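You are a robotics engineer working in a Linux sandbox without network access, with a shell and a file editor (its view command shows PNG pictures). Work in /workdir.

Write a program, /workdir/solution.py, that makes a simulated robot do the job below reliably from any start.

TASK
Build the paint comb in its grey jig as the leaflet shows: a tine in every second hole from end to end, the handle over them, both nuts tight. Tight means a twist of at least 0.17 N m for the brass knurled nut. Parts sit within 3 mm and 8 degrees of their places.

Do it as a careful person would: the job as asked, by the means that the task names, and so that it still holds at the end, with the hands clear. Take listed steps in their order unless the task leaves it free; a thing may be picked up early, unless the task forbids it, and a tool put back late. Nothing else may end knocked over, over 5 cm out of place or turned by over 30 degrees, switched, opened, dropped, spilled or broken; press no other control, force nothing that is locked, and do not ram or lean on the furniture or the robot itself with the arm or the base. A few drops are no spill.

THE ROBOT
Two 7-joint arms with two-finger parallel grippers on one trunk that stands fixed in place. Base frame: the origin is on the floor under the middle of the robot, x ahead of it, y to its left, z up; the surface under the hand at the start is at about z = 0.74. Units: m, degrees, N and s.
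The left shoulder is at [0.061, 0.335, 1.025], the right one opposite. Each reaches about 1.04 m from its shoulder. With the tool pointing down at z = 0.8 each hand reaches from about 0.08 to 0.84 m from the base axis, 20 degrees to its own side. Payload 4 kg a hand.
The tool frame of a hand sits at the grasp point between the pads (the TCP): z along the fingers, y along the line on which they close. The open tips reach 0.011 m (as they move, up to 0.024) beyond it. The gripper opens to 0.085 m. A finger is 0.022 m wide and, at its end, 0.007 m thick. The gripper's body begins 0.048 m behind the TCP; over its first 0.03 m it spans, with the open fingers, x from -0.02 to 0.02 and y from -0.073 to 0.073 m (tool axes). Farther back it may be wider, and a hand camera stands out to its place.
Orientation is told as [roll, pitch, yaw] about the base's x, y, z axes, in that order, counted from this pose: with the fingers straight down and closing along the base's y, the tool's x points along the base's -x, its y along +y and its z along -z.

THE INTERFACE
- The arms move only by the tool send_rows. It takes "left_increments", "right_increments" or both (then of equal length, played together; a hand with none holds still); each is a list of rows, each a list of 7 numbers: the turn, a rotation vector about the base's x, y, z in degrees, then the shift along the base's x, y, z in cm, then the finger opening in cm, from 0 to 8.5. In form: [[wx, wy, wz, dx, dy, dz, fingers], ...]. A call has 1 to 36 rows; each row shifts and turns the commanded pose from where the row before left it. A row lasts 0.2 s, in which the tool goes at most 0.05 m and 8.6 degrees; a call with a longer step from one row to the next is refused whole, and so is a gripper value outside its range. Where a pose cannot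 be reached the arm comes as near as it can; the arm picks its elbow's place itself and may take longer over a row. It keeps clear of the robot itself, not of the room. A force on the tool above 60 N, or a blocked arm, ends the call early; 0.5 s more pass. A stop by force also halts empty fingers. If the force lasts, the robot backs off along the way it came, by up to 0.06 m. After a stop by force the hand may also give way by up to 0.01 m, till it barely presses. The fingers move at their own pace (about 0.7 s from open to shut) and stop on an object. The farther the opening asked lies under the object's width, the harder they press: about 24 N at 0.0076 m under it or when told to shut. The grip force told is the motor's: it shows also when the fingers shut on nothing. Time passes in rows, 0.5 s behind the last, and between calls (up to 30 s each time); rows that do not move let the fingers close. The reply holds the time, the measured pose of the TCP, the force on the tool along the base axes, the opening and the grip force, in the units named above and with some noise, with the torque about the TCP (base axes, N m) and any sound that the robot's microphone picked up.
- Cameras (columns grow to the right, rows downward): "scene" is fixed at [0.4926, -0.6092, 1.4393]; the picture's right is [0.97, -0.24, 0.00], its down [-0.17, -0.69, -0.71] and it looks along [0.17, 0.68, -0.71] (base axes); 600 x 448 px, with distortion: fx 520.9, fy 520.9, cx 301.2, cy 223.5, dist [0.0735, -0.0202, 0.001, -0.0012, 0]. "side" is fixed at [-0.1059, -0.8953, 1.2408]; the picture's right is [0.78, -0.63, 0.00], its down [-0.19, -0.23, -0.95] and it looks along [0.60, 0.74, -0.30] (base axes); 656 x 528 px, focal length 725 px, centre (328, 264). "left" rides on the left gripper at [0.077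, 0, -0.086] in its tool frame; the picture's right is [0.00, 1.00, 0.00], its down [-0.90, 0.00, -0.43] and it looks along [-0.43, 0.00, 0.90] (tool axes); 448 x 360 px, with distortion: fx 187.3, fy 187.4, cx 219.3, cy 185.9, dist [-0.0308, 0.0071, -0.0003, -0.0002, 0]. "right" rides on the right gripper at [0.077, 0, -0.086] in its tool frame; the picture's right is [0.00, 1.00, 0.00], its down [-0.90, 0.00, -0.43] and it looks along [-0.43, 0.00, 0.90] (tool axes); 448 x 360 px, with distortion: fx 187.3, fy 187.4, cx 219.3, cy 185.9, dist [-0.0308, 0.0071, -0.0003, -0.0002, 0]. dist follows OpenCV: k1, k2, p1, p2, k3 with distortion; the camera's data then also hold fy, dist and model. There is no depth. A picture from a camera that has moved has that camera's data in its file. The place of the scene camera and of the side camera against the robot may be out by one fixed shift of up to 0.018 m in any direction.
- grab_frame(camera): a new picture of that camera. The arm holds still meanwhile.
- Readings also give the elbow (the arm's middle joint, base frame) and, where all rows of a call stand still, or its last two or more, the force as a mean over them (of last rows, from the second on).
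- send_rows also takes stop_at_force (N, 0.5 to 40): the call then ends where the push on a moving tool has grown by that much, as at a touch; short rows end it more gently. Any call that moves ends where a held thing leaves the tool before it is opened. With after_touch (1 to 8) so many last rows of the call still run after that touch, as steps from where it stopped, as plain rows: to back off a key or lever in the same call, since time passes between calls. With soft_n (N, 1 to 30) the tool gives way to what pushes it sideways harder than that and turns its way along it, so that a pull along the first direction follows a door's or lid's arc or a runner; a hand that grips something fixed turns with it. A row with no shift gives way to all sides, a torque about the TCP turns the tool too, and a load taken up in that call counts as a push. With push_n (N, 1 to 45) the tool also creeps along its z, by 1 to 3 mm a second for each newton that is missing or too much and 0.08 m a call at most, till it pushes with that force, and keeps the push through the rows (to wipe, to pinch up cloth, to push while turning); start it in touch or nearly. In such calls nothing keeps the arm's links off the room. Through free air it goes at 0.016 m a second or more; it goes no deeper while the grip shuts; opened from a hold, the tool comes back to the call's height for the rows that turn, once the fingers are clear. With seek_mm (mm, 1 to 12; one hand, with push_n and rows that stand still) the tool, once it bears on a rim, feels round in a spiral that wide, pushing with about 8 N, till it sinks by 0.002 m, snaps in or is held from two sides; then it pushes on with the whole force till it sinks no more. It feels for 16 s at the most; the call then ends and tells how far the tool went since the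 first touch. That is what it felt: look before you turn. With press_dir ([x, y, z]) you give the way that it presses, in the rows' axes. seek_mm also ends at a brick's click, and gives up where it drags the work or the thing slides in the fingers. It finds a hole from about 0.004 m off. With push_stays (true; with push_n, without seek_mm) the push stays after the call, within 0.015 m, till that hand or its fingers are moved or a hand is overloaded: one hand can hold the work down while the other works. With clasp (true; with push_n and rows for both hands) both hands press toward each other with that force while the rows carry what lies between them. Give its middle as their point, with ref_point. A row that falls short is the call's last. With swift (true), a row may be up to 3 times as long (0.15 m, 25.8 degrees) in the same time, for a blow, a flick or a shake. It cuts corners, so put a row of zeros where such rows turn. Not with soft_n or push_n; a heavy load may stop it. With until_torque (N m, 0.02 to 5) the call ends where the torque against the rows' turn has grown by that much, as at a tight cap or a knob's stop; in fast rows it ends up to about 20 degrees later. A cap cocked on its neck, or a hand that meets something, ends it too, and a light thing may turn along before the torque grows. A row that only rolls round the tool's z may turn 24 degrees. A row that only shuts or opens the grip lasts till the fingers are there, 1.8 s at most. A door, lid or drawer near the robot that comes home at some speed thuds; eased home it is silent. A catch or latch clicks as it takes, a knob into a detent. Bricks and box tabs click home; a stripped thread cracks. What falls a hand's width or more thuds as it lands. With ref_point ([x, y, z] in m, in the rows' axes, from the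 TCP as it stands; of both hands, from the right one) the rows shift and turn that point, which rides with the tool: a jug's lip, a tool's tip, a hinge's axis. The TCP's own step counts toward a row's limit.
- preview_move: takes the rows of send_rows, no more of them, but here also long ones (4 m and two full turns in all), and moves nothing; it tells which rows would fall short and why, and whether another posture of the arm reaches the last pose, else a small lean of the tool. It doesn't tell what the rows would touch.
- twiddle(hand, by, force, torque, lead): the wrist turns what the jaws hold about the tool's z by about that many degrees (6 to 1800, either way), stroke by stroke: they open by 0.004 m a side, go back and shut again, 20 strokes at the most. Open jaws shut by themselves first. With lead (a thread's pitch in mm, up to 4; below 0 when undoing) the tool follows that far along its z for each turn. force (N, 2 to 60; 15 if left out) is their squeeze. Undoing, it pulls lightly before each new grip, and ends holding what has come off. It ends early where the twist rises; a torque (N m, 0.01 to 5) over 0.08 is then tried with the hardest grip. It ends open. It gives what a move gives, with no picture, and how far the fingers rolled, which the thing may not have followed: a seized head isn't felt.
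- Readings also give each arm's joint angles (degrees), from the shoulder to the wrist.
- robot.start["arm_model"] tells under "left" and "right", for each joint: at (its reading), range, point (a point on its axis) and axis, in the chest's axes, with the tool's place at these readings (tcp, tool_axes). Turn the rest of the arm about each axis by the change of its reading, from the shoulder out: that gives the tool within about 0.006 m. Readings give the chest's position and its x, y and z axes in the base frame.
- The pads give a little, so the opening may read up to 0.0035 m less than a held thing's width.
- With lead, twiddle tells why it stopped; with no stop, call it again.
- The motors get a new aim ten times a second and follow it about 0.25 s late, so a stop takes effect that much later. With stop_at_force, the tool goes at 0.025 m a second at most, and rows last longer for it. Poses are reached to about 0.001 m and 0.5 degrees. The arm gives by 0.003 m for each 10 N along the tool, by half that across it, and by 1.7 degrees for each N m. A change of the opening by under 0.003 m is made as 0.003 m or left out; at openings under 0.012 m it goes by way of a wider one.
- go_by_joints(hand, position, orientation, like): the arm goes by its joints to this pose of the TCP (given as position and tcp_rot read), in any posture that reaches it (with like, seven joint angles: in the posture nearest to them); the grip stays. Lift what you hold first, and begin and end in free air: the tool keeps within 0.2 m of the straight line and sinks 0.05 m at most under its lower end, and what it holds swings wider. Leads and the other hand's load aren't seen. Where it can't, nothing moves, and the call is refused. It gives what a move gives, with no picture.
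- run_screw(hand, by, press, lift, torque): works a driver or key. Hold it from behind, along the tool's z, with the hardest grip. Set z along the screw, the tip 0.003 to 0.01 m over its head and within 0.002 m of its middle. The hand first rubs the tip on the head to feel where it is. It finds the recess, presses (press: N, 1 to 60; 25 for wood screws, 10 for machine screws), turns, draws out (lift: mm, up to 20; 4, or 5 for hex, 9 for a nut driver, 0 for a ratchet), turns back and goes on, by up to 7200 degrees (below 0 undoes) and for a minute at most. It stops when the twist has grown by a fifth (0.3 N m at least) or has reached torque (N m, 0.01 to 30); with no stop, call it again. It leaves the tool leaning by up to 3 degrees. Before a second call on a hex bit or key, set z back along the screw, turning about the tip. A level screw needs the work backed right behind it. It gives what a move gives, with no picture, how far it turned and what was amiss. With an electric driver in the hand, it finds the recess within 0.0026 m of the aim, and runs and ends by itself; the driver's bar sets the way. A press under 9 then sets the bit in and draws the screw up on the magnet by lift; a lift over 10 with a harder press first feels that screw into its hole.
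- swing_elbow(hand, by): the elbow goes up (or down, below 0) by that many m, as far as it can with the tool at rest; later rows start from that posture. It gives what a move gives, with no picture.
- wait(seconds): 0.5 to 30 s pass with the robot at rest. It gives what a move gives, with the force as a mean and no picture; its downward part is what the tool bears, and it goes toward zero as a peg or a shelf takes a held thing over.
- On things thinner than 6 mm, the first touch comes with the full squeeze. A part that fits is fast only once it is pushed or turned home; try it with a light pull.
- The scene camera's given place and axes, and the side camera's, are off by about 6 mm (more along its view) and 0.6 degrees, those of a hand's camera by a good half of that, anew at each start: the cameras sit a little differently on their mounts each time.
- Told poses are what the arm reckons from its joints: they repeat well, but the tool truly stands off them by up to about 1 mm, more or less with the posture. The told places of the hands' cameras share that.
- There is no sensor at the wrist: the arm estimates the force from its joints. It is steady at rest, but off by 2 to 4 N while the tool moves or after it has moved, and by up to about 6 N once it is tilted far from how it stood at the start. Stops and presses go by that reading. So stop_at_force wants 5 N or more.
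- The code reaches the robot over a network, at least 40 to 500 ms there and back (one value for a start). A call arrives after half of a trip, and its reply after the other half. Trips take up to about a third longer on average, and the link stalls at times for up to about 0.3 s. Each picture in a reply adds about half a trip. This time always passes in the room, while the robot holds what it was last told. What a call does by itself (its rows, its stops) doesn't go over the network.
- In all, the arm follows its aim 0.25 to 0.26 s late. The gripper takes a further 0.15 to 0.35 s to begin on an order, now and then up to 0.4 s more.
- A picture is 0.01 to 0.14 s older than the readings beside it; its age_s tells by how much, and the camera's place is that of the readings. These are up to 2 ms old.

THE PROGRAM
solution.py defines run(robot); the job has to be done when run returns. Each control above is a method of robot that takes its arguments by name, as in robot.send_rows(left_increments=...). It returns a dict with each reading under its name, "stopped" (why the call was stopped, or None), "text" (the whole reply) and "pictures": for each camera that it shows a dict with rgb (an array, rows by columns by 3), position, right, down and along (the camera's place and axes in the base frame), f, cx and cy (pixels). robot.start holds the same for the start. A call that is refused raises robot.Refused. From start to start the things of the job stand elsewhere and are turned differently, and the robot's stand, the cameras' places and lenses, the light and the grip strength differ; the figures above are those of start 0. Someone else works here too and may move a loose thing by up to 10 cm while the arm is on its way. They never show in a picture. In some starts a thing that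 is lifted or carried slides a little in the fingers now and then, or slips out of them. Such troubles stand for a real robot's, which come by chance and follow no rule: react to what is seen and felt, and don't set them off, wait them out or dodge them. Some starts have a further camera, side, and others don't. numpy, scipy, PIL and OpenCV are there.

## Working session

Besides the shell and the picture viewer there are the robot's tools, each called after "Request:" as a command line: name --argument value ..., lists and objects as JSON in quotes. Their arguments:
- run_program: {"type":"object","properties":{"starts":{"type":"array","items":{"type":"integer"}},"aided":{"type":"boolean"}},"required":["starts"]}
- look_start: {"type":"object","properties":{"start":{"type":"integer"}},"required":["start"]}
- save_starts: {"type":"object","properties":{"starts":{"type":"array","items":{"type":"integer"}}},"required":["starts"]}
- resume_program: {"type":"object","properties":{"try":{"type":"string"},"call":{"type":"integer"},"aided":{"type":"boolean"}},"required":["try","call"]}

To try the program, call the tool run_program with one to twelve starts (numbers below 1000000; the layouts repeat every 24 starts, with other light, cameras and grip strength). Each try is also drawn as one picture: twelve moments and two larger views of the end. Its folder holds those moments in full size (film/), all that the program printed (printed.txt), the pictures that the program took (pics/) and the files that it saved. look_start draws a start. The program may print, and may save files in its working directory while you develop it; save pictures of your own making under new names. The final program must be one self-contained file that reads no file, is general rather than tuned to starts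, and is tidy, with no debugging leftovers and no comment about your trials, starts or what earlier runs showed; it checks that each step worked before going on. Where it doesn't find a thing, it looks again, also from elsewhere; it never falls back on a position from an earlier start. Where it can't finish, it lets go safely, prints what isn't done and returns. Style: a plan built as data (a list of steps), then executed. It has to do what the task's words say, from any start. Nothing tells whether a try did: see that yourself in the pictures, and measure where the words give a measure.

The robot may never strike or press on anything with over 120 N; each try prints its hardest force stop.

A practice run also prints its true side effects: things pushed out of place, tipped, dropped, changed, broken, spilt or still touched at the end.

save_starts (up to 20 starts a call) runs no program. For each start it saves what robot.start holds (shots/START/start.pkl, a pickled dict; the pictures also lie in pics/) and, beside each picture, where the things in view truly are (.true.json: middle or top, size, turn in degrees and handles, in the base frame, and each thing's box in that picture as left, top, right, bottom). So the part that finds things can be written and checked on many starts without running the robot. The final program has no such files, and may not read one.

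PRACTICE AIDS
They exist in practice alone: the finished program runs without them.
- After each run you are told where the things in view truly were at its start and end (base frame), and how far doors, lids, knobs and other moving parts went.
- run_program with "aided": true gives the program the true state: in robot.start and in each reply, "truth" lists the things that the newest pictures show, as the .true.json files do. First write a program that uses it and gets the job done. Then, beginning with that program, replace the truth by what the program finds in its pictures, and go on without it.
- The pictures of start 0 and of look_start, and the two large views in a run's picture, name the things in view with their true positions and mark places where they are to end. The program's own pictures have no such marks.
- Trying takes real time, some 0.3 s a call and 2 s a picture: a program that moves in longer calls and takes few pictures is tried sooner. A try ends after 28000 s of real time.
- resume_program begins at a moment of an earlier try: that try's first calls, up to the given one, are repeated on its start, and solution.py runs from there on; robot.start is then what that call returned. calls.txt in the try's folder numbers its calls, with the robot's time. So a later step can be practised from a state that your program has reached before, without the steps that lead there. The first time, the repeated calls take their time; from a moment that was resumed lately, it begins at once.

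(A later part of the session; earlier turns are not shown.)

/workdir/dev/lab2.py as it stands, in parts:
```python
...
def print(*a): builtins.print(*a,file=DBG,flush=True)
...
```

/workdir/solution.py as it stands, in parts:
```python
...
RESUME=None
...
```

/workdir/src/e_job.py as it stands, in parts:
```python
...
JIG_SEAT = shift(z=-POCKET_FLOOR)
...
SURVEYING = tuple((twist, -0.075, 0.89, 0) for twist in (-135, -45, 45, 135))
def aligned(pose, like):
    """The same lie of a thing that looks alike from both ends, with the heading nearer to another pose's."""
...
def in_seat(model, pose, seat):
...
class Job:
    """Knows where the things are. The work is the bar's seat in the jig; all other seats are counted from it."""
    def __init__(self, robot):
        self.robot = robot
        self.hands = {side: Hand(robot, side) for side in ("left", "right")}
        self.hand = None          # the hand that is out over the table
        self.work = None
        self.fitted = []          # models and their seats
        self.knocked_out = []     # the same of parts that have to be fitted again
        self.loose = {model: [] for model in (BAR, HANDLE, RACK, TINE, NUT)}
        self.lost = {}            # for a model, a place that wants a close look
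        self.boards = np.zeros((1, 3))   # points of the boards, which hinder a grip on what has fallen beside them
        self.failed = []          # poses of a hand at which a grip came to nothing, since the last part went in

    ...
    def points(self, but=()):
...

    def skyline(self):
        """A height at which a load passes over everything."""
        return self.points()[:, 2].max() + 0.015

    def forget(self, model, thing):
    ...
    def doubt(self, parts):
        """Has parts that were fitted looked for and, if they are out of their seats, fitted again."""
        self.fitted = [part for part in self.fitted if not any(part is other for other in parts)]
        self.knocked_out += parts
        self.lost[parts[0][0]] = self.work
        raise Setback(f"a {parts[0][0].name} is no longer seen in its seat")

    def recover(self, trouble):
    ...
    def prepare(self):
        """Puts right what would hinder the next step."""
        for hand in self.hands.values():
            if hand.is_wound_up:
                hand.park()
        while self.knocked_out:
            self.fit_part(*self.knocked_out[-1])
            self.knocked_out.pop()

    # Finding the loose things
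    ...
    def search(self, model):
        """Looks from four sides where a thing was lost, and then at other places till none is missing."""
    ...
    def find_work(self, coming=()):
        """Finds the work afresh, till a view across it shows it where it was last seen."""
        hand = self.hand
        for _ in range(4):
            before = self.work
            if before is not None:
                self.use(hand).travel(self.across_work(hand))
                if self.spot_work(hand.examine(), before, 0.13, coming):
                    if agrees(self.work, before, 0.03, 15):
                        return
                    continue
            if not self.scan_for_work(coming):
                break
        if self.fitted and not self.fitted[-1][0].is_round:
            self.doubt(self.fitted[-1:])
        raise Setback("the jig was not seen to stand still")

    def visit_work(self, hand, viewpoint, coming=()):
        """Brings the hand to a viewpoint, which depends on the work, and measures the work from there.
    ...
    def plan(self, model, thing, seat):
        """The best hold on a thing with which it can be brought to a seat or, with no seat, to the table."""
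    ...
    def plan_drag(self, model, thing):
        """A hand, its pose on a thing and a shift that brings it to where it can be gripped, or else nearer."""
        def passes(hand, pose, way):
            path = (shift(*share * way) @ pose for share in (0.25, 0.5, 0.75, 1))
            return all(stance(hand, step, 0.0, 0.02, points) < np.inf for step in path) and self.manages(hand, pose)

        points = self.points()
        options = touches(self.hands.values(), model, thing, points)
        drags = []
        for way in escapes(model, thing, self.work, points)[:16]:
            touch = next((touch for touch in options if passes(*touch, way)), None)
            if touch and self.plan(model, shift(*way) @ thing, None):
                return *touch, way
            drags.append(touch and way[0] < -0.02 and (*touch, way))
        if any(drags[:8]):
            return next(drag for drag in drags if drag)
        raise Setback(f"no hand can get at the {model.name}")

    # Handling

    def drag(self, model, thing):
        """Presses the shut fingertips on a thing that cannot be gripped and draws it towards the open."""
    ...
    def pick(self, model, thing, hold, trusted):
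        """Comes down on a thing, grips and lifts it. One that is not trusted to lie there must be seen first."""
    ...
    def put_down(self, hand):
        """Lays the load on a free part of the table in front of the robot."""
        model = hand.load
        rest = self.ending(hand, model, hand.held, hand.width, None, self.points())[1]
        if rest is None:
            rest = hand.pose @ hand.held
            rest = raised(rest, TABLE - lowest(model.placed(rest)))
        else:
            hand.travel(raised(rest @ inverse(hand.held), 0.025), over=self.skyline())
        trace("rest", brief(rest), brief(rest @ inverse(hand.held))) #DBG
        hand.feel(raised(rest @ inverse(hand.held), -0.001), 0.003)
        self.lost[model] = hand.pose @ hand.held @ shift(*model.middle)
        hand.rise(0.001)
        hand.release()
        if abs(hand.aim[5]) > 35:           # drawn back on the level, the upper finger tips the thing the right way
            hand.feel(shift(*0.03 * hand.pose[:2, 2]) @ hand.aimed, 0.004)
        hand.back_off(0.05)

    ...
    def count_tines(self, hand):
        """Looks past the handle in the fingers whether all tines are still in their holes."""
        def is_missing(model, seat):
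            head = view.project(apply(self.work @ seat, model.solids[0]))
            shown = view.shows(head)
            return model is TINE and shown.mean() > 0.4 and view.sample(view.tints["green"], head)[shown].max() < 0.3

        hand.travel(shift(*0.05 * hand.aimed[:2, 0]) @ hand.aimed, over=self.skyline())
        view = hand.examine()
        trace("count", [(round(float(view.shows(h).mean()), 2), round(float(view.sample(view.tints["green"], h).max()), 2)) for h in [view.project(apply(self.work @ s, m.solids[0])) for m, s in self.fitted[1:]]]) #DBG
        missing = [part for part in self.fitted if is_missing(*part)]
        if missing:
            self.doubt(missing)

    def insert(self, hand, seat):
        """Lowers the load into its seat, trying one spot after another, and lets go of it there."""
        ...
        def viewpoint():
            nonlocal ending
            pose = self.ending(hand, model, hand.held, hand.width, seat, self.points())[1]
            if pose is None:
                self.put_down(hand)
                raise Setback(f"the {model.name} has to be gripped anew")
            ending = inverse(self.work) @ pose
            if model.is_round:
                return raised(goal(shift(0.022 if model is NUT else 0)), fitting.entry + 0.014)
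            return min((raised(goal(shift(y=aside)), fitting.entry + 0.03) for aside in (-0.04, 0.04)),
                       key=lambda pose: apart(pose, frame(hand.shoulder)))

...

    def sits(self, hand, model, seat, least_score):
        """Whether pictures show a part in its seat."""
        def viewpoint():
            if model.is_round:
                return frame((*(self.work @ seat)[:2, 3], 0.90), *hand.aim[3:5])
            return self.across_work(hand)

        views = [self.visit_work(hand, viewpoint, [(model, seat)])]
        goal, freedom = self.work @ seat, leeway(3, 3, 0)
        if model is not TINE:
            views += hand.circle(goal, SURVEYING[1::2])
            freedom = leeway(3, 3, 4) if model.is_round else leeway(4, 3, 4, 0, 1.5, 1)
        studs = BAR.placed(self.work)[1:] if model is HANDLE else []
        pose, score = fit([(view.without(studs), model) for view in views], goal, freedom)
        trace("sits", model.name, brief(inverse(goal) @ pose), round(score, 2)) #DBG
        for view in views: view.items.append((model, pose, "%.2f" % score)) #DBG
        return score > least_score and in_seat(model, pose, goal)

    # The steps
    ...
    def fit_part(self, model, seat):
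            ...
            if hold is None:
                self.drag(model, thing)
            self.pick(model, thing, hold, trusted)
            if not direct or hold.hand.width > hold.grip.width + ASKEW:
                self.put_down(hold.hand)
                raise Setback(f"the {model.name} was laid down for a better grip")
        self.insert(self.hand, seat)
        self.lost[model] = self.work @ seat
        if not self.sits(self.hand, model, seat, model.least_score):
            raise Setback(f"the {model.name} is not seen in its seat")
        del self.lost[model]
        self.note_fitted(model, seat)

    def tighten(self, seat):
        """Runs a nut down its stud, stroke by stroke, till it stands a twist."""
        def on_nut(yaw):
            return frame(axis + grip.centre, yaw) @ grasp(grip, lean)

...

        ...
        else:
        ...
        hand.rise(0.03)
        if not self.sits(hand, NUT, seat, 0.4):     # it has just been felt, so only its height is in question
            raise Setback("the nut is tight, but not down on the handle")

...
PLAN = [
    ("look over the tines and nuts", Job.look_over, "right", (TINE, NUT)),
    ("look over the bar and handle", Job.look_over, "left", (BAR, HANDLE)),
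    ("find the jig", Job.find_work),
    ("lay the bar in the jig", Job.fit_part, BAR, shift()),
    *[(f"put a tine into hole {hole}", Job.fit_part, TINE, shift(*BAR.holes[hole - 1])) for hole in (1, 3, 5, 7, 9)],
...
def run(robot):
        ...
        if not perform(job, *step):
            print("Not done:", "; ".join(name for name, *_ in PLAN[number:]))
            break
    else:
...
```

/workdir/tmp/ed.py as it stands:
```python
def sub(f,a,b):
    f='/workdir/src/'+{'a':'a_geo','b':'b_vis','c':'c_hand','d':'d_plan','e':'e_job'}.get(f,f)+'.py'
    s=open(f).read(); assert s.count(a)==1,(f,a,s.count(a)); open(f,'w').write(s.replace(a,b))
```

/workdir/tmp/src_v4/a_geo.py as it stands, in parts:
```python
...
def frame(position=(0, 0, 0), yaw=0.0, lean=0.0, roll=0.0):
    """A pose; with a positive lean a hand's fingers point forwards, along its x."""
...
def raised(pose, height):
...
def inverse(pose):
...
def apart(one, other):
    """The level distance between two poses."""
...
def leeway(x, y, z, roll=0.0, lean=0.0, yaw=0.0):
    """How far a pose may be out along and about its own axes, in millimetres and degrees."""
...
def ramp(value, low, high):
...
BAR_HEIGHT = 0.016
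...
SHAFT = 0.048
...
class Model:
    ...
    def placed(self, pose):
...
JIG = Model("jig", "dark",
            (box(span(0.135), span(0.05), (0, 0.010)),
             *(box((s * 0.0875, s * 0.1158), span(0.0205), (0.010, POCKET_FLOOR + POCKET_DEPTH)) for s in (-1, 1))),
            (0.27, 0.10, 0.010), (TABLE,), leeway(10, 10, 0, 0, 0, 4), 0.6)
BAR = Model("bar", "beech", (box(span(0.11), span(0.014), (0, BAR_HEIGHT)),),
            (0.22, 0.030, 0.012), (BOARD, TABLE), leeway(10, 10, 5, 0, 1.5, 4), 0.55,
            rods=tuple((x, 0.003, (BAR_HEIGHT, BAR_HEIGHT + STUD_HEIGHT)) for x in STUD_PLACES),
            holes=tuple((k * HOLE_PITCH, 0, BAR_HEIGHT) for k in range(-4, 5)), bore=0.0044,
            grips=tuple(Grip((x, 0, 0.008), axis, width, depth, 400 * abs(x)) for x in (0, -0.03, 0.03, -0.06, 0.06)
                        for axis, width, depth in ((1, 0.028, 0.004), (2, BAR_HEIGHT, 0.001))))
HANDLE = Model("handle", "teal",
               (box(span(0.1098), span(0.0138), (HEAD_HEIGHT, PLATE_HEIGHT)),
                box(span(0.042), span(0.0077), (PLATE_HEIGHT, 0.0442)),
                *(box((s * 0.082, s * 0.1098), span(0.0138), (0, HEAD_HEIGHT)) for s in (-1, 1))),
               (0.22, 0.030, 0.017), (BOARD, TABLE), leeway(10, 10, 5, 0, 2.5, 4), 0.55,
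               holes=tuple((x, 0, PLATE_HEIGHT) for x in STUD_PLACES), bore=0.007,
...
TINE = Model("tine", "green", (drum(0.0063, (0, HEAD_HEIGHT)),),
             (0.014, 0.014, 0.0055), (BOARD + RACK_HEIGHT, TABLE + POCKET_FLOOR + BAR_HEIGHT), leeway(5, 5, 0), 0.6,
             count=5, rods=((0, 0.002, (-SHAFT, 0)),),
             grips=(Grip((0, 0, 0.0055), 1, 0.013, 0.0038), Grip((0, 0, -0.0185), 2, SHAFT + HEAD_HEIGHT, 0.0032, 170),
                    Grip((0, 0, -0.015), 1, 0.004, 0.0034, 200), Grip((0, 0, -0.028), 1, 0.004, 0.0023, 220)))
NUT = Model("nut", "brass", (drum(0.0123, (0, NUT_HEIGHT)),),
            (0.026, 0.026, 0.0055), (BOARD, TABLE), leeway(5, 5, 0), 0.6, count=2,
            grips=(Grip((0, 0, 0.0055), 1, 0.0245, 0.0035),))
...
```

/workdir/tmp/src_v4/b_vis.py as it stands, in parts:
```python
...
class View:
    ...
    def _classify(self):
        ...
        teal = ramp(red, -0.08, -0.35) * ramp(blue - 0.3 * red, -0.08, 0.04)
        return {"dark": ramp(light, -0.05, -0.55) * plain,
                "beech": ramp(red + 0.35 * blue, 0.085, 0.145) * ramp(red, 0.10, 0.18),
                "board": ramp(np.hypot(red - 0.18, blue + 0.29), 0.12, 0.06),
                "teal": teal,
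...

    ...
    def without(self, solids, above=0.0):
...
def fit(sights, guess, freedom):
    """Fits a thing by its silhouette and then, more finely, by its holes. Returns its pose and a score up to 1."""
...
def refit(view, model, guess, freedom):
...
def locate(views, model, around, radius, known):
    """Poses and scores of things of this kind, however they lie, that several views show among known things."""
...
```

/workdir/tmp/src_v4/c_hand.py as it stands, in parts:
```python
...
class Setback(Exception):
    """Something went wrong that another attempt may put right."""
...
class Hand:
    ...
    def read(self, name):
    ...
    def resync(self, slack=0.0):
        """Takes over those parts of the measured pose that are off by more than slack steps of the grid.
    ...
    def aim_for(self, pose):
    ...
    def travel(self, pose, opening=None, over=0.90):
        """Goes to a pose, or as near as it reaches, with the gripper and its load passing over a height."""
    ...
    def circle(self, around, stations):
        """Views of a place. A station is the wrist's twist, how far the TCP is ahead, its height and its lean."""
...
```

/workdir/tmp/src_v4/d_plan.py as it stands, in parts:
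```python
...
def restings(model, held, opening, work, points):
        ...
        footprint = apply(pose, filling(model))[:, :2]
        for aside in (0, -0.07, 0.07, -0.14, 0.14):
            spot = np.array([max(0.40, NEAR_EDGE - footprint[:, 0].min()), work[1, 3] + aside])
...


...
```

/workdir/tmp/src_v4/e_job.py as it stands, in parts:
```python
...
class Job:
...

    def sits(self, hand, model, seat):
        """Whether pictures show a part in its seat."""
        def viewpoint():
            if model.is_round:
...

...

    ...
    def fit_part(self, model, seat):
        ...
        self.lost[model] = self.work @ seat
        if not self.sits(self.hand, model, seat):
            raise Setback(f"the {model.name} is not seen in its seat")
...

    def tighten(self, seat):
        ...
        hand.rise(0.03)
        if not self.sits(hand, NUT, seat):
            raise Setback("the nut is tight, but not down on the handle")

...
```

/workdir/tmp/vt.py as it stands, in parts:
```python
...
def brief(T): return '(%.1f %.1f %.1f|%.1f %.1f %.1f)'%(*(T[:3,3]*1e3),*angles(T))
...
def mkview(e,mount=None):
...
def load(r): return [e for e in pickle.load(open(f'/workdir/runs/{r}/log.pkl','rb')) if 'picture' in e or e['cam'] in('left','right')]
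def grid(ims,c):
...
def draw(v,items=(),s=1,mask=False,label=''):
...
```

View /workdir/tmp/a.png

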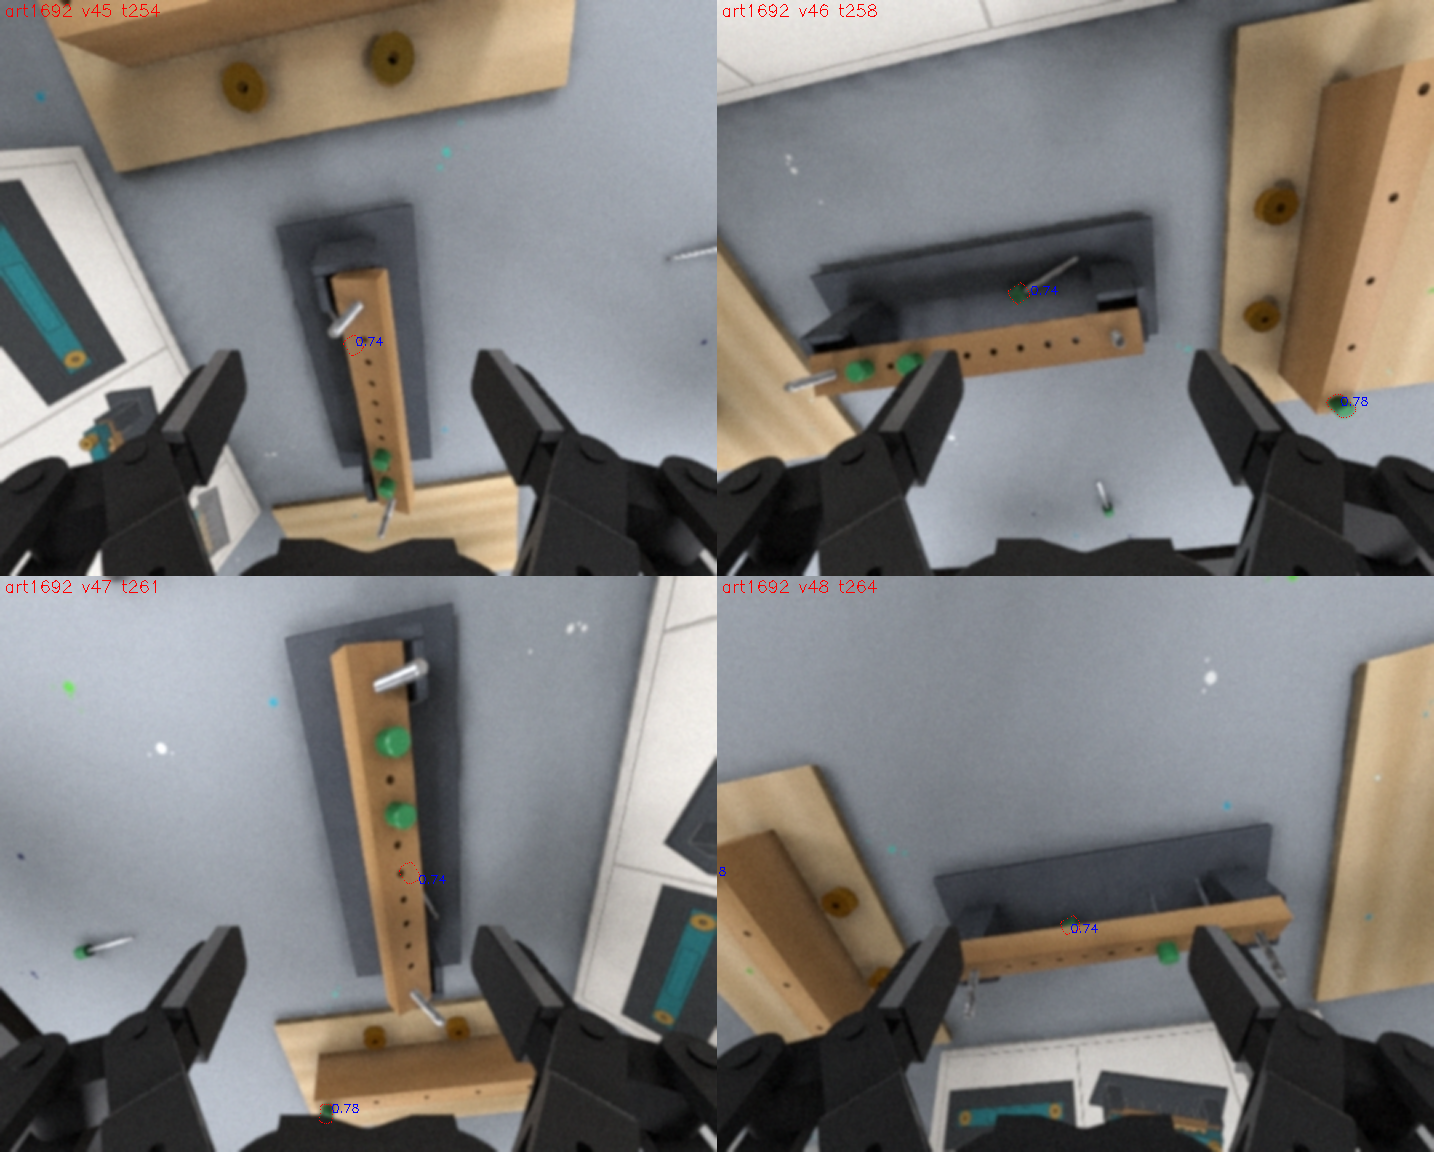

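```bash
cd /workdir; rm -rf tmp/src_v5; cp -r src tmp/src_v5; cat > tmp/e1.py <<'EOF'
exec(open('/workdir/tmp/ed.py').read())
sub('e','''        self.knocked_out = []     # the same of parts that have to be fitted again
''','''        self.repairs = []         # steps that come before the next one of the plan, the most urgent last
''')
sub('e','''        """A height at which a load passes over everything."""
        return self.points()[:, 2].max() + 0.015
''','''        """A height at which a load passes over everything; during repairs, tines may be hanging in the bar."""
        return self.points()[:, 2].max() + 0.015 + (SHAFT - BAR_HEIGHT) * bool(self.repairs)
''')
sub('e','''        self.knocked_out += parts
        self.lost[parts[0][0]] = self.work
        raise Setback(f"a {parts[0][0].name} is no longer seen in its seat")
''','''        self.repairs += [(f"put the {model.name} back", Job.put_back, model, seat) for model, seat in parts[::-1]]

    def doubt_top(self):
        """Doubts the topmost long part and the tines in it, unless a nut holds it."""
        if self.fitted and self.fitted[-1][0] is not NUT:
            self.doubt(self.fitted[-1:] if self.fitted[-1][0] is HANDLE else self.fitted)
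''')
sub('e','''        while self.knocked_out:
            self.fit_part(*self.knocked_out[-1])
            self.knocked_out.pop()
''','''        while self.repairs:
            _, action, *arguments = self.repairs[-1]
            action(self, *arguments)
            self.repairs.pop()
''')
sub('e','''        if self.fitted and not self.fitted[-1][0].is_round:
            self.doubt(self.fitted[-1:])
        raise Setback("the jig was not seen to stand still")
''','''        self.doubt_top()
        raise Setback("the jig was not seen to stand still with its parts")
''')
sub('e','''        if any(drags[:8]):
            return next(drag for drag in drags if drag)
        raise Setback(f"no hand can get at the {model.name}")
''','''        if any(drags[:8]):
            return next(drag for drag in drags if drag)
        if self.is_on_jig(thing) and self.fitted and self.fitted[-1][0] in (BAR, TINE):
            self.doubt_top()
            self.repairs += [(f"take the {part.name} out of the jig", Job.take_out, part) for part in (model, BAR)]
        raise Setback(f"no hand can get at the {model.name}")
''')
sub('e','''    def skyline(self):
''','''    def is_on_jig(self, thing):
        return np.all(abs((inverse(self.work) @ thing)[:2, 3]) < (0.135, 0.07))

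    def skyline(self):
''')
sub('e','''        if missing:
            self.doubt(missing)
''','''        if missing:
            self.doubt(missing)
            raise Setback("a tine is no longer seen in its hole")
''')
sub('e','''        self.put_down(hand)
        self.find_work()
        raise Setback(f"the {model.name} did not go into its seat")
''','''        self.put_down(hand)
        self.search(model)
        self.find_work()
        self.doubt_top()
        raise Setback(f"the {model.name} did not go into its seat")
''')
sub('e','''hand.travel(raised(rest @ inverse(hand.held), 0.025), over=self.skyline())''','''hand.travel(raised(rest @ inverse(hand.held), 0.035), over=self.skyline())''')
sub('d','''(0, -0.07, 0.07, -0.14, 0.14)''','''(0, -0.07, 0.07, -0.14, 0.14, -0.21, 0.21)''')
sub('e','''    def tighten(self, seat):
''','''    def take_out(self, model):
        """Lays a loose part that is in the jig on the table."""
        while True:
            if not self.hand.load:
                self.lost.setdefault(model, self.work)
                self.search(model)
                thing = next(filter(self.is_on_jig, self.loose[model]), None)
                if thing is None:
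                    return
                self.pick(model, thing, self.plan(model, thing, None) or self.drag(model, thing), True)
            self.put_down(self.hand)

    def put_back(self, model, seat):
        self.lost.setdefault(model, self.work)
        self.fit_part(model, seat)

    def tighten(self, seat):
''')
sub('e','''            print("Not done:", "; ".join(name for name, *_ in PLAN[number:]))
''','''            print("Not done:", "; ".join(name for name, *_ in job.repairs[::-1] + PLAN[number:]))
            job.repairs.clear()
''')
EOF
python tmp/e1.py; grep -n "knocked_out" src/*.py dev/dbg.py
cat > tmp/o1.py <<'EOF'
exec(open('/workdir/tmp/vt.py').read())
def trace(*a): print(*a)
L=load('065_start1692')
W=[it for e in L[:44] for it in e['items'] if it[0]=='jig'][-1][1]@inverse(JIG_SEAT)
print(brief(W))
for k in (45,49,53):
    V=[mkview(e) for e in L[k:k+4]]
    t=time.time(); F=locate(V,BAR,W,0.22,[(JIG,W@JIG_SEAT)]); print(time.time()-t,[ (brief(inverse(W)@aligned(p,W)),round(s,2)) for p,s in F])
EOF
python tmp/o1.py
```

```text
(626.8 99.2 792.0|-89.5 0.0 0.0)
locate bar [('(616.9 99.3 798.1|-89.6 0.2 -25.7)', np.float64(0.85)), ('(623.2 -120.9 801.5|179.2 2.0 -0.0)', np.float64(0.1)), ('(618.7 -26.1 868.5|-78.0 -25.4 -175.1)', np.float64(0.07))]
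8.16753625869751 [('(-0.1 -9.9 6.1|-0.1 0.2 -25.7)', np.float64(0.85)), ('(220.1 -5.4 9.5|88.7 -2.0 0.0)', np.float64(0.1)), ('(125.3 -9.1 76.5|11.5 -25.4 -175.1)', np.float64(0.07))]
locate bar [('(617.0 99.3 798.3|-89.7 0.2 -25.5)', np.float64(0.81)), ('(624.7 -120.4 798.1|180.0 0.9 84.8)', np.float64(0.13)), ('(614.3 -22.1 857.3|101.5 18.2 66.6)', np.float64(0.02)), ('(613.1 252.3 758.7|112.5 -55.7 -56.1)', np.float64(0.01))]
7.205235958099365 [('(-0.1 -9.8 6.3|-0.1 0.2 -25.5)', np.float64(0.81)), ('(219.6 -3.9 6.1|89.5 -0.9 -84.8)', np.float64(0.13)), ('(121.2 -13.4 65.3|11.0 -18.2 -66.6)', np.float64(0.02)), ('(-153.1 -12.4 -33.3|22.1 55.7 56.1)', np.float64(0.01))]
locate bar [('(616.8 99.0 798.0|-89.7 0.2 -25.8)', np.float64(0.83)), ('(623.9 -115.1 803.4|-179.9 0.2 85.6)', np.float64(0.12)), ('(618.0 -15.1 857.1|100.7 13.2 -17.8)', np.float64(0.01)), ('(610.1 249.5 754.7|112.8 -54.1 32.5)', np.float64(0.01))]
6.948410987854004 [('(0.2 -9.9 6.0|-0.1 0.2 -25.8)', np.float64(0.83)), ('(214.3 -4.6 11.4|89.7 -0.2 -85.6)', np.float64(0.12)), ('(114.3 -9.7 65.1|10.3 -13.2 17.8)', np.float64(0.01)), ('(-150.4 -15.5 -37.3|22.4 54.1 -32.5)', np.float64(0.01))]
```

```bash
cd /workdir; grep -hE "sits nut|screw|STEP 1[0-3]" runs/065_start1688/debug.txt; echo; grep -h "sits nut" runs/06[35]_*/debug.txt runs/05[0-9]_*/debug.txt | awk '{print $NF}' | sort -n | head -20 | tr '\n' ' '; grep -h "sits nut" runs/06[35]_*/debug.txt runs/05[0-9]_*/debug.txt | wc -l; grep -H "sits nut" runs/06[35]_*/debug.txt runs/05[0-9]_*/debug.txt | awk '$NF<0.7'
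```

```text
 298.5 #198 STEP 10 set the first nut on its stud
 343.5 #229 sits nut (0.6 0.4 0.5|-0.0 0.0 0.0) 0.86
 343.5 #229 STEP 11 tighten the first nut
 343.5 #229 screw left 0 280
 497.3 #295 sits nut (0.2 0.0 0.5|-0.0 0.0 0.0) 0.86
 497.3 #295 STEP 12 set the second nut on its stud
 542.0 #322 sits nut (1.3 -0.5 0.9|0.0 0.0 0.0) 0.24
 560.2 #331 STEP 13 tighten the second nut
 560.2 #331 screw left -8 120
 850.5 #474 sits nut (2.3 0.5 0.5|0.0 0.0 0.0) 0.79

0.01 0.24 0.55 0.6 0.61 0.63 0.64 0.67 0.67 0.67 0.67 0.7 0.7 0.71 0.72 0.72 0.72 0.72 0.73 0.73 262
runs/063_start1474/debug.txt: 618.4 #309 sits nut (0.5 -0.1 0.3|-0.0 0.0 0.0) 0.6
runs/065_start1684/debug.txt:1284.4 #675 sits nut (0.5 1.2 -0.2|-0.0 0.0 0.0) 0.64
runs/065_start1684/debug.txt:1583.2 #814 sits nut (0.3 -0.4 0.5|-0.0 0.0 0.0) 0.67
runs/065_start1688/debug.txt: 542.0 #322 sits nut (1.3 -0.5 0.9|0.0 0.0 0.0) 0.24
runs/065_start1691/debug.txt: 386.7 #225 sits nut (-0.5 -1.9 -0.0|0.0 0.0 0.0) 0.01
runs/053_start1201/debug.txt: 306.6 #194 sits nut (-0.2 -0.1 -0.1|-0.0 0.0 0.0) 0.67
runs/053_start1207/debug.txt: 740.9 #366 sits nut (-0.8 0.2 -0.4|-0.0 0.0 0.0) 0.63
runs/055_start1215/debug.txt: 351.7 #217 sits nut (-4.5 2.4 1.2|-0.0 0.0 0.0) 0.55
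runs/057_start1444/debug.txt: 842.0 #402 sits nut (-1.4 0.1 0.2|0.0 0.0 0.0) 0.67
runs/057_start1447/debug.txt: 293.9 #192 sits nut (-0.5 -0.7 -1.5|0.0 0.0 0.0) 0.61
runs/057_start1448/debug.txt: 543.1 #280 sits nut (3.0 1.0 -2.4|-0.0 0.0 0.0) 0.67
```

```bash
cd /workdir; cat > tmp/e2.py <<'EOF'
exec(open('/workdir/tmp/ed.py').read())
sub('e','''        while True:
            if not self.hand.load:
                self.lost.setdefault(model, self.work)
                self.search(model)
                thing = next(filter(self.is_on_jig, self.loose[model]), None)
                if thing is None:
                    return
                self.pick(model, thing, self.plan(model, thing, None) or self.drag(model, thing), True)
            self.put_down(self.hand)
''','''        if not self.hand.load:
            self.lost.setdefault(model, self.work)
            self.search(model)
            thing = next(filter(self.is_on_jig, self.loose[model]), None)
            if thing is None:
                return
            hold = self.plan(model, thing, None)
            if hold is None:
                self.drag(model, thing)
            self.pick(model, thing, hold, True)
        self.put_down(self.hand)
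        raise Setback(f"the {model.name} was laid aside")
''')
sub('e','''    def sits(self, hand, model, seat, least_score):
        """Whether pictures show a part in its seat."""
''','''    def sits(self, hand, model, seat):
        """Whether pictures show a part in its seat, if need be those from further sides."""
''')
sub('e','''        views = [self.visit_work(hand, viewpoint, [(model, seat)])]
        goal, freedom = self.work @ seat, leeway(3, 3, 0)
        if model is not TINE:
            views += hand.circle(goal, SURVEYING[1::2])
            freedom = leeway(3, 3, 4) if model.is_round else leeway(4, 3, 4, 0, 1.5, 1)
        studs = BAR.placed(self.work)[1:] if model is HANDLE else []
        pose, score = fit([(view.without(studs), model) for view in views], goal, freedom)
        trace("sits", model.name, brief(inverse(goal) @ pose), round(score, 2)) #DBG
        for view in views: view.items.append((model, pose, "%.2f" % score)) #DBG
        return score > least_score and in_seat(model, pose, goal)
''','''        first, goal = self.visit_work(hand, viewpoint, [(model, seat)]), self.work @ seat
        freedom = {TINE: leeway(3, 3, 0), NUT: leeway(3, 3, 4)}.get(model, leeway(4, 3, 4, 0, 1.5, 1))
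        studs = BAR.placed(self.work)[1:] if model is HANDLE else []
        for stations in [()] if model is TINE else [SURVEYING[1::2], SURVEYING[::3]]:
            views = [first, *hand.circle(goal, stations)]
            pose, score = fit([(view.without(studs), model) for view in views], goal, freedom)
            trace("sits", model.name, brief(inverse(goal) @ pose), round(score, 2)) #DBG
            for view in views: view.items.append((model, pose, "%.2f" % score)) #DBG
            if score > model.least_score and in_seat(model, pose, goal):
                return True
        return False
''')
sub('e','''self.sits(self.hand, model, seat, model.least_score)''','''self.sits(self.hand, model, seat)''')
sub('e','''        if not self.sits(hand, NUT, seat, 0.4):     # it has just been felt, so only its height is in question
''','''        if not self.sits(hand, NUT, seat):
''')
sub('b','''        return {"dark": ramp(light, -0.05, -0.55) * plain,
                "beech": ramp(red + 0.35 * blue, 0.085, 0.145) * ramp(red, 0.10, 0.18),
''','''        warm = ramp(-blue, 0.12, 0.22) * ramp(red, -0.02, 0.05)
        wide = ndimage.maximum_filter(ndimage.uniform_filter(warm, 61) > 0.7, 61)
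        glaring = warm * ~wide * ramp(self.rgb[..., 0], 225, 245)    # in glare, only its width tells beech from a board
        return {"dark": ramp(light, -0.05, -0.55) * plain,
                "beech": np.maximum(ramp(red + 0.35 * blue, 0.085, 0.145) * ramp(red, 0.10, 0.18), glaring),
''')
EOF
python tmp/e2.py; awk 'length>120 && !/#DBG/' src/*.py
cat > tmp/o2.py <<'EOF'
exec(open('/workdir/tmp/vt.py').read())
from multiprocessing import Pool
L=load('065_start1684'); V=[mkview(e) for e in L[23:27]]
P=frame((0.442,0.1077,0.74),134.6)
print([(brief(p),round(s,2)) for p,s in locate(V,BAR,P,0.22,[])])
def one(r):
    try: L=load(r)
    except Exception as e: return r,[]
    out=[]
    for i,e in enumerate(L):
        if 'picture' not in e: continue
        v=mkview(e)
        sh=np.log(v.rgb+4)
        if (v.rgb[...,0]>225).mean()<0.002: continue
        new=v.tints['beech']
        rgb=v.rgb.copy()
        import copy as c
        # old class
        shades = np.log(v.rgb + 4) @ np.float32([(1, 0, 1 / 3), (-1, -1, 1 / 3), (0, 1, 1 / 3)])
        red, blue, light = np.moveaxis(shades, 2, 0)
        table = (v.open > 0) & (abs(red) < 0.15) & (abs(blue - 0.05) < 0.14) & (light > 4.5) & (light < 5.45)
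        if table.sum() > 500: red, blue, light = np.moveaxis(shades - np.median(shades[table], 0), 2, 0)
        else: blue=blue-0.05
        old=ramp(red + 0.35 * blue, 0.085, 0.145) * ramp(red, 0.10, 0.18)
        d=((new-old)*v.open).sum()
        if d>100: out.append((round(float(d)),r,i,e['step']))
    return r,out
runs=[d.split('/')[1] for d in sorted(glob.glob('runs/05[357]_*')+glob.glob('runs/06[35]_*'))]
with Pool(8) as p: R=p.map(one,runs)
A=sorted([x for r,o in R for x in o],reverse=True); print(len(runs),len(A),len({a[1] for a in A}))
seen={}
for a in A:
    seen[a[1]]=seen.get(a[1],0)+1
    if seen[a[1]]<3: print(a)
pickle.dump(A,open('tmp/glare.pkl','wb'))
EOF
python tmp/o2.py | head -50
```

```text
[('(441.6 107.9 740.1|134.8 0.0 -0.0)', np.float64(0.97))]
60 634 55
(10479, '065_start1684', 21, 'lay the bar in the jig')
(9255, '065_start1684', 225, 'set the first nut on its stud')
(2803, '055_start1220', 180, 'set the first nut on its stud')
(2704, '055_start1220', 144, 'set the first nut on its stud')
(1983, '055_start1217', 7, 'look over the bar and handle')
(1977, '065_start1696', 12, 'lay the bar in the jig')
(1816, '053_start1207', 45, 'set the handle over the tines')
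(1798, '065_start1691', 111, 'set the second nut on its stud')
(1787, '055_start1217', 13, 'lay the bar in the jig')
(1757, '063_start1457', 13, 'lay the bar in the jig')
(1673, '065_start1691', 112, 'set the second nut on its stud')
(1381, '065_start1697', 7, 'look over the bar and handle')
(1318, '065_start1697', 12, 'lay the bar in the jig')
(1294, '057_start1222', 40, 'set the handle over the tines')
(1179, '065_start1696', 13, 'lay the bar in the jig')
(1126, '063_start1452', 47, 'set the handle over the tines')
(1098, '063_start1452', 44, 'set the handle over the tines')
(1089, '053_start1207', 21, 'put a tine into hole 1')
(1055, '055_start1216', 13, 'lay the bar in the jig')
(1045, '057_start1440', 40, 'set the handle over the tines')
(1042, '057_start1443', 23, 'put a tine into hole 1')
(997, '063_start1469', 74, 'set the second nut on its stud')
(988, '055_start1214', 18, 'lay the bar in the jig')
(986, '063_start1453', 76, 'set the second nut on its stud')
(981, '057_start1443', 43, 'set the handle over the tines')
(978, '053_start1200', 85, 'set the handle over the tines')
(913, '063_start1453', 91, 'tighten the second nut')
(892, '053_start1208', 44, 'set the handle over the tines')
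(888, '055_start1213', 18, 'lay the bar in the jig')
(887, '063_start1459', 48, 'put a tine into hole 3')
(863, '063_start1469', 101, 'tighten the second nut')
(844, '065_start1694', 52, 'set the handle over the tines')
(810, '057_start1440', 105, 'tighten the second nut')
(796, '065_start1688', 81, 'set the second nut on its stud')
(790, '053_start1203', 8, 'look over the bar and handle')
(784, '055_start1212', 40, 'set the handle over the tines')
(757, '055_start1221', 46, 'put a tine into hole 9')
(735, '065_start1693', 77, 'set the second nut on its stud')
(728, '065_start1693', 93, 'tighten the second nut')
(726, '065_start1692', 21, 'put a tine into hole 1')
(717, '053_start1201', 21, 'put a tine into hole 1')
(650, '053_start1200', 106, 'tighten the first nut')
(648, '055_start1219', 18, 'lay the bar in the jig')
(640, '063_start1459', 82, 'set the handle over the tines')
(627, '063_start1457', 7, 'look over the bar and handle')
(623, '063_start1474', 75, 'set the second nut on its stud')
(581, '063_start1458', 12, 'lay the bar in the jig')
(573, '057_start1446', 18, 'lay the bar in the jig')
```

```bash
cd /workdir; cat > tmp/o3.py <<'EOF'
exec(open('/workdir/tmp/vt.py').read())
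from multiprocessing import Pool
A=pickle.load(open('tmp/glare.pkl','rb'))
def oldclass(v):
    shades = np.log(v.rgb + 4) @ np.float32([(1, 0, 1 / 3), (-1, -1, 1 / 3), (0, 1, 1 / 3)])
    red, blue, light = np.moveaxis(shades, 2, 0)
    table = (v.open > 0) & (abs(red) < 0.15) & (abs(blue - 0.05) < 0.14) & (light > 4.5) & (light < 5.45)
    if table.sum() > 500: red, blue, light = np.moveaxis(shades - np.median(shades[table], 0), 2, 0)
    else: blue=blue-0.05
    return ramp(red + 0.35 * blue, 0.085, 0.145) * ramp(red, 0.10, 0.18)
def one(r):
    L=load(r); out=[]
    for d,rr,i,st in A:
        if rr!=r: continue
        e=L[i]; its=[it for it in e['items'] if it[0]=='bar' and float(it[2][:4])>.5]
        if not its: continue
        v=mkview(e); P=its[0][1]
        a,sa=refit(v,BAR,P,leeway(4,4,1,0,0.5,1.5)); v.tints['beech']=oldclass(v); b,sb=refit(v,BAR,P,leeway(4,4,1,0,0.5,1.5))
        out.append((round(1000*apart(a,b),1),round(sa,2),round(sb,2),r,i,st))
    return out
with Pool(8) as p: R=sum(p.map(one,sorted({a[1] for a in A})),[])
print(len(R)); 
for x in sorted(R,reverse=True)[:8]: print(x)
print('score drop')
for x in sorted(R,key=lambda x:x[1]-x[2])[:6]: print(x)
print('score gain')
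for x in sorted(R,key=lambda x:x[2]-x[1])[:6]: print(x)
ims=[]
for r,i in (('055_start1217',7),('055_start1217',13),('065_start1696',12),('055_start1220',180),('063_start1457',13),('065_start1684',21)):
    v=mkview(load(r)[i]); im=draw(v,label=r); d=(v.tints['beech']-oldclass(v))*v.open; im[d>0.4]=(255,0,255); ims.append(im)
cv2.imwrite('tmp/a.png',grid(ims,3))
EOF
python tmp/o3.py
```

```text
144
(0.4, np.float64(0.96), np.float64(0.55), '065_start1684', 76, 'lay the bar in the jig')
(0.4, np.float64(0.93), np.float64(0.66), '065_start1684', 194, 'put a tine into hole 1')
(0.3, np.float64(0.47), np.float64(0.4), '065_start1684', 18, 'lay the bar in the jig')
(0.2, np.float64(0.98), np.float64(0.94), '065_start1684', 33, 'lay the bar in the jig')
(0.2, np.float64(0.96), np.float64(0.96), '065_start1684', 78, 'lay the bar in the jig')
(0.2, np.float64(0.4), np.float64(0.29), '065_start1684', 179, 'lay the bar in the jig')
(0.1, np.float64(1.0), np.float64(0.99), '065_start1684', 19, 'lay the bar in the jig')
(0.1, np.float64(1.0), np.float64(0.84), '065_start1684', 22, 'lay the bar in the jig')
score drop
(0.0, np.float64(0.78), np.float64(0.89), '055_start1213', 18, 'lay the bar in the jig')
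(0.1, np.float64(0.82), np.float64(0.92), '055_start1214', 18, 'lay the bar in the jig')
(0.0, np.float64(0.82), np.float64(0.92), '055_start1219', 18, 'lay the bar in the jig')
(0.0, np.float64(0.85), np.float64(0.9), '065_start1684', 190, 'lay the bar in the jig')
(0.0, np.float64(0.9), np.float64(0.92), '063_start1459', 18, 'lay the bar in the jig')
(0.0, np.float64(0.94), np.float64(0.96), '065_start1684', 31, 'lay the bar in the jig')
score gain
(0.1, np.float64(0.88), np.float64(0.37), '065_start1684', 32, 'lay the bar in the jig')
(0.4, np.float64(0.96), np.float64(0.55), '065_start1684', 76, 'lay the bar in the jig')
(0.4, np.float64(0.93), np.float64(0.66), '065_start1684', 194, 'put a tine into hole 1')
(0.0, np.float64(0.96), np.float64(0.71), '065_start1684', 183, 'lay the bar in the jig')
(0.1, np.float64(1.0), np.float64(0.84), '065_start1684', 22, 'lay the bar in the jig')
(0.1, np.float64(0.87), np.float64(0.72), '065_start1684', 199, 'put a tine into hole 3')
```

View /workdir/tmp/a.png

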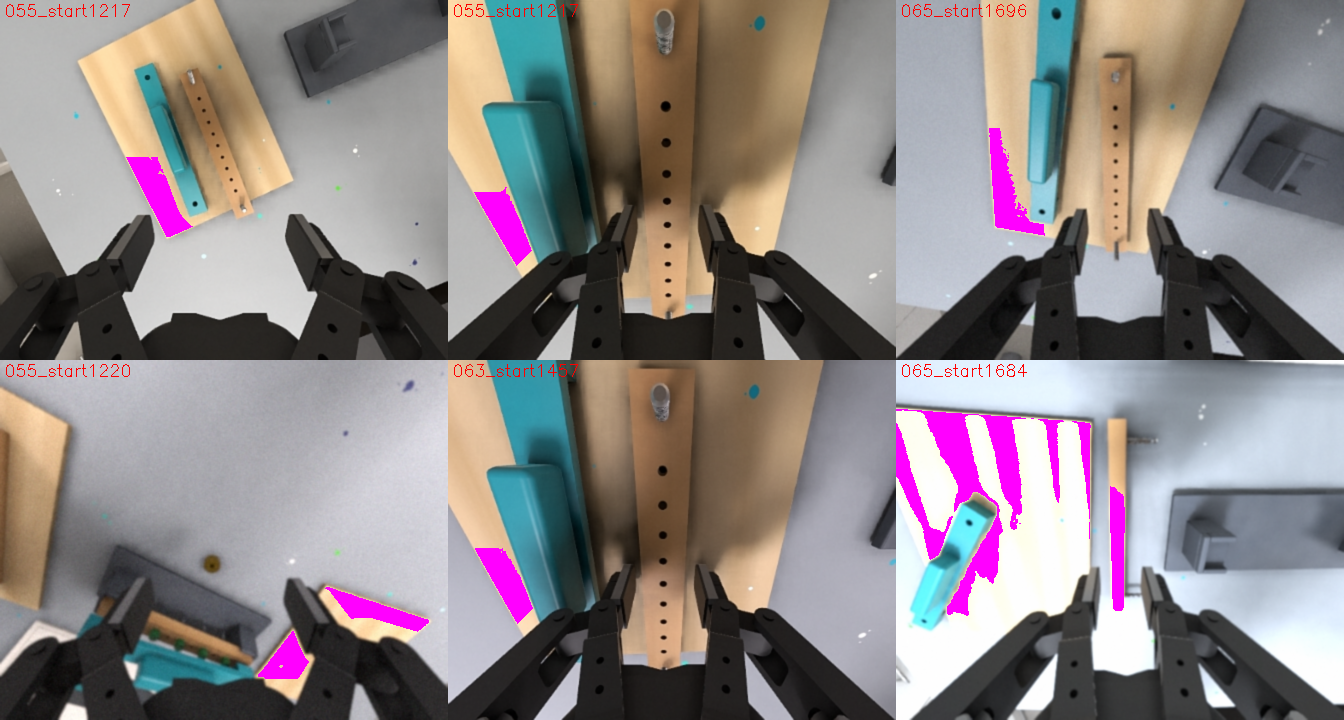

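```bash
cd /workdir; python - <<'EOF'
exec(open('/workdir/tmp/ed.py').read())
sub('b','225, 245','243, 253')
EOF
python tmp/o2.py | head -14; python tmp/o3.py; cat dev/knocklab.py | head -30; grep -n "STEP" runs/065_start1692/debug.txt; sed -n 156,160p runs/065_start1692/calls.txt | cut -c1-200
```

```text
[('(441.7 107.8 740.0|134.8 -0.0 -0.0)', np.float64(0.93))]
60 351 47
(10040, '065_start1684', 21, 'lay the bar in the jig')
(9152, '065_start1684', 225, 'set the first nut on its stud')
(2322, '055_start1220', 180, 'set the first nut on its stud')
(1900, '055_start1220', 144, 'set the first nut on its stud')
(1379, '055_start1217', 7, 'look over the bar and handle')
(1083, '055_start1217', 6, 'look over the bar and handle')
(1063, '063_start1457', 13, 'lay the bar in the jig')
(888, '065_start1697', 12, 'lay the bar in the jig')
(851, '063_start1469', 74, 'set the second nut on its stud')
(850, '055_start1214', 18, 'lay the bar in the jig')
(781, '065_start1691', 111, 'set the second nut on its stud')
(747, '057_start1440', 105, 'tighten the second nut')
67
(0.4, np.float64(0.91), np.float64(0.66), '065_start1684', 194, 'put a tine into hole 1')
(0.2, np.float64(0.98), np.float64(0.55), '065_start1684', 76, 'lay the bar in the jig')
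(0.2, np.float64(0.96), np.float64(0.96), '065_start1684', 78, 'lay the bar in the jig')
(0.2, np.float64(0.87), np.float64(0.37), '065_start1684', 32, 'lay the bar in the jig')
(0.2, np.float64(0.86), np.float64(0.73), '065_start1684', 198, 'put a tine into hole 3')
(0.2, np.float64(0.51), np.float64(0.4), '065_start1684', 18, 'lay the bar in the jig')
(0.2, np.float64(0.4), np.float64(0.29), '065_start1684', 179, 'lay the bar in the jig')
(0.1, np.float64(0.94), np.float64(0.94), '065_start1684', 33, 'lay the bar in the jig')
score drop
(0.0, np.float64(0.82), np.float64(0.92), '055_start1214', 18, 'lay the bar in the jig')
(0.0, np.float64(0.8), np.float64(0.89), '055_start1213', 18, 'lay the bar in the jig')
(0.0, np.float64(0.84), np.float64(0.92), '055_start1219', 18, 'lay the bar in the jig')
(0.0, np.float64(0.85), np.float64(0.9), '065_start1684', 190, 'lay the bar in the jig')
(0.0, np.float64(1.0), np.float64(1.0), '053_start1200', 85, 'set the handle over the tines')
(0.0, np.float64(0.89), np.float64(0.89), '053_start1200', 18, 'lay the bar in the jig')
score gain
(0.2, np.float64(0.87), np.float64(0.37), '065_start1684', 32, 'lay the bar in the jig')
(0.2, np.float64(0.98), np.float64(0.55), '065_start1684', 76, 'lay the bar in the jig')
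(0.4, np.float64(0.91), np.float64(0.66), '065_start1684', 194, 'put a tine into hole 1')
(0.0, np.float64(0.96), np.float64(0.71), '065_start1684', 183, 'lay the bar in the jig')
(0.0, np.float64(1.0), np.float64(0.84), '065_start1684', 22, 'lay the bar in the jig')
(0.1, np.float64(0.87), np.float64(0.72), '065_start1684', 199, 'put a tine into hole 3')

# ---- knock lab: a seated tine is taken out and dropped behind the job's back
_K=dict(done=False)
def knock(job):
    if _K['done']: return
    rng=np.random.default_rng(int(job.robot.start['pictures']['scene']['rgb'].astype(int).sum())%99991)
    k=int(rng.choice([1,1,2,3,4,5,5])); model,seat=job.fitted[k]
    saved=list(job.fitted); del job.fitted[k]
    _K['done']=True
    try:
        thing=job.work@seat; job.loose[TINE]=[thing]
        hold=job.plan(TINE,thing,seat); job.pick(TINE,thing,hold,True)
        hand=hold.hand; side=np.sign((inverse(job.work)@frame((0.3,job.work[1,3]+0.1,0)))[1,3])
        hand.travel(shift(*side*0.06*job.work[:3,1])@hand.aimed,over=job.skyline()); hand.move(raised(hand.aimed,-0.05)); hand.release(0.03); hand.rise(0.06)
    finally:
        trace('KNOCKED',k); job.fitted=saved; job.lost.clear(); job.loose[TINE]=[]
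PLAN[:]=PLAN[:9]+[('knock',knock)]+PLAN[9:10]
1:   0.0 #0 STEP 0 look over the tines and nuts
21:  16.1 #11 STEP 1 look over the bar and handle
41:  37.0 #22 STEP 2 find the jig
54:  51.4 #26 STEP 3 lay the bar in the jig
91:  91.4 #52 STEP 4 put a tine into hole 1
120: 116.1 #71 STEP 5 put a tine into hole 3
151: 147.6 #92 STEP 6 put a tine into hole 5
156 246.1 s send_rows
157 247.7 s send_rows
158 250.0 s send_rows
159 254.3 s send_rows
160 254.4 s grab_frame
```

```bash
cd /workdir; cat > dev/burylab.py <<'EOF'

# ---- buried tine lab
_ck0=checkpoint
def checkpoint(job,number,name):
    r=_ck0(job,number,name)
    if r and number==RESUME[0]:
        _S['calls']=158
        rd=job.robot.send_rows(right_increments=[[0,0,0,0,0,0,8.5]])
        for h in job.hands.values():
            h.reading=rd; h.opening=0.085; h.load=None; h.aim=h.aim_for(h.pose); h.resync()
        job.hand=job.hands['right']
        job.loose[TINE]=[frame((0.5276,-0.1564,0.799)),frame((0.3306,0.0356,0.7463),6,84.5)]
        job.lost[TINE]=frame((0.634,0.072,0.9))
    return r
EOF
python build.py dev resume=065_start1692:6 stop=10 extra=dev/burylab.py
```

```text
resume at call 92
1983 lines
```

Request:
resume_program --try "065_start1692" --call 158

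```text
start 1692: the program ran to its end; ended at 2056 s after 1115 calls; force stops 0; side effects: none; picture: runs/066_start1692/film.png
truly, at the start (base frame, m): grey comb jig middle [0.628, 0.1, 0.77], turned -90.0 degrees; drilled comb bar middle [0.578, 0.334, 0.772], turned 28.0 degrees; green-headed tine middle [0.528, -0.155, 0.78], turned -90.0 degrees; green-headed tine middle [0.578, -0.155, 0.78], turned -90.0 degrees; green-headed tine middle [0.628, -0.155, 0.78], turned -90.0 degrees; green-headed tine middle [0.678, -0.155, 0.78], turned -90.0 degrees; green-headed tine middle [0.728, -0.155, 0.78], turned -90.0 degrees; teal comb handle middle [0.577, 0.521, 0.768], turned -93.0 degrees; brass knurled nut middle [0.584, -0.118, 0.754], turned 169.0 degrees; brass knurled nut middle [0.672, -0.119, 0.754], turned -174.0 degrees; comb tine board middle [0.628, -0.2, 0.769], turned -90.0 degrees
truly, at the end (base frame, m): grey comb jig middle [0.628, 0.1, 0.77], turned -90.0 degrees; drilled comb bar middle [0.628, 0.1, 0.815], turned -90.0 degrees; green-headed tine middle [0.629, 0.066, 0.789], turned -61.0 degrees; green-headed tine middle [0.628, 0.031, 0.789], turned 167.0 degrees; green-headed tine middle [0.628, 0.17, 0.789], turned 53.0 degrees; green-headed tine middle [0.628, 0.136, 0.789], turned -135.0 degrees; green-headed tine middle [0.629, 0.1, 0.789], turned -71.0 degrees; teal comb handle middle [0.628, 0.1, 0.83], turned 90.0 degrees; brass knurled nut middle [0.584, -0.118, 0.754], turned 169.0 degrees; brass knurled nut middle [0.672, -0.119, 0.754], turned -174.0 degrees; comb bar board middle [0.623, 0.403, 0.744], turned -86.0 degrees
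put a tine into hole 5: no hand can get at the tine
put a tine into hole 5: the bar was laid aside
put a tine into hole 5: no hand can get at the tine
put a tine into hole 5: the bar was laid aside
put a tine into hole 5: no hand can get at the tine
put a tine into hole 5: the bar was laid aside
put a tine into hole 5: no hand can get at the tine
put a tine into hole 5: the bar was laid aside
put a tine into hole 5: the tine was laid aside
put a tine into hole 5: the fingers did not shut on the tine
put a tine into hole 9: the tine was laid down for a better grip
The comb is built.
```

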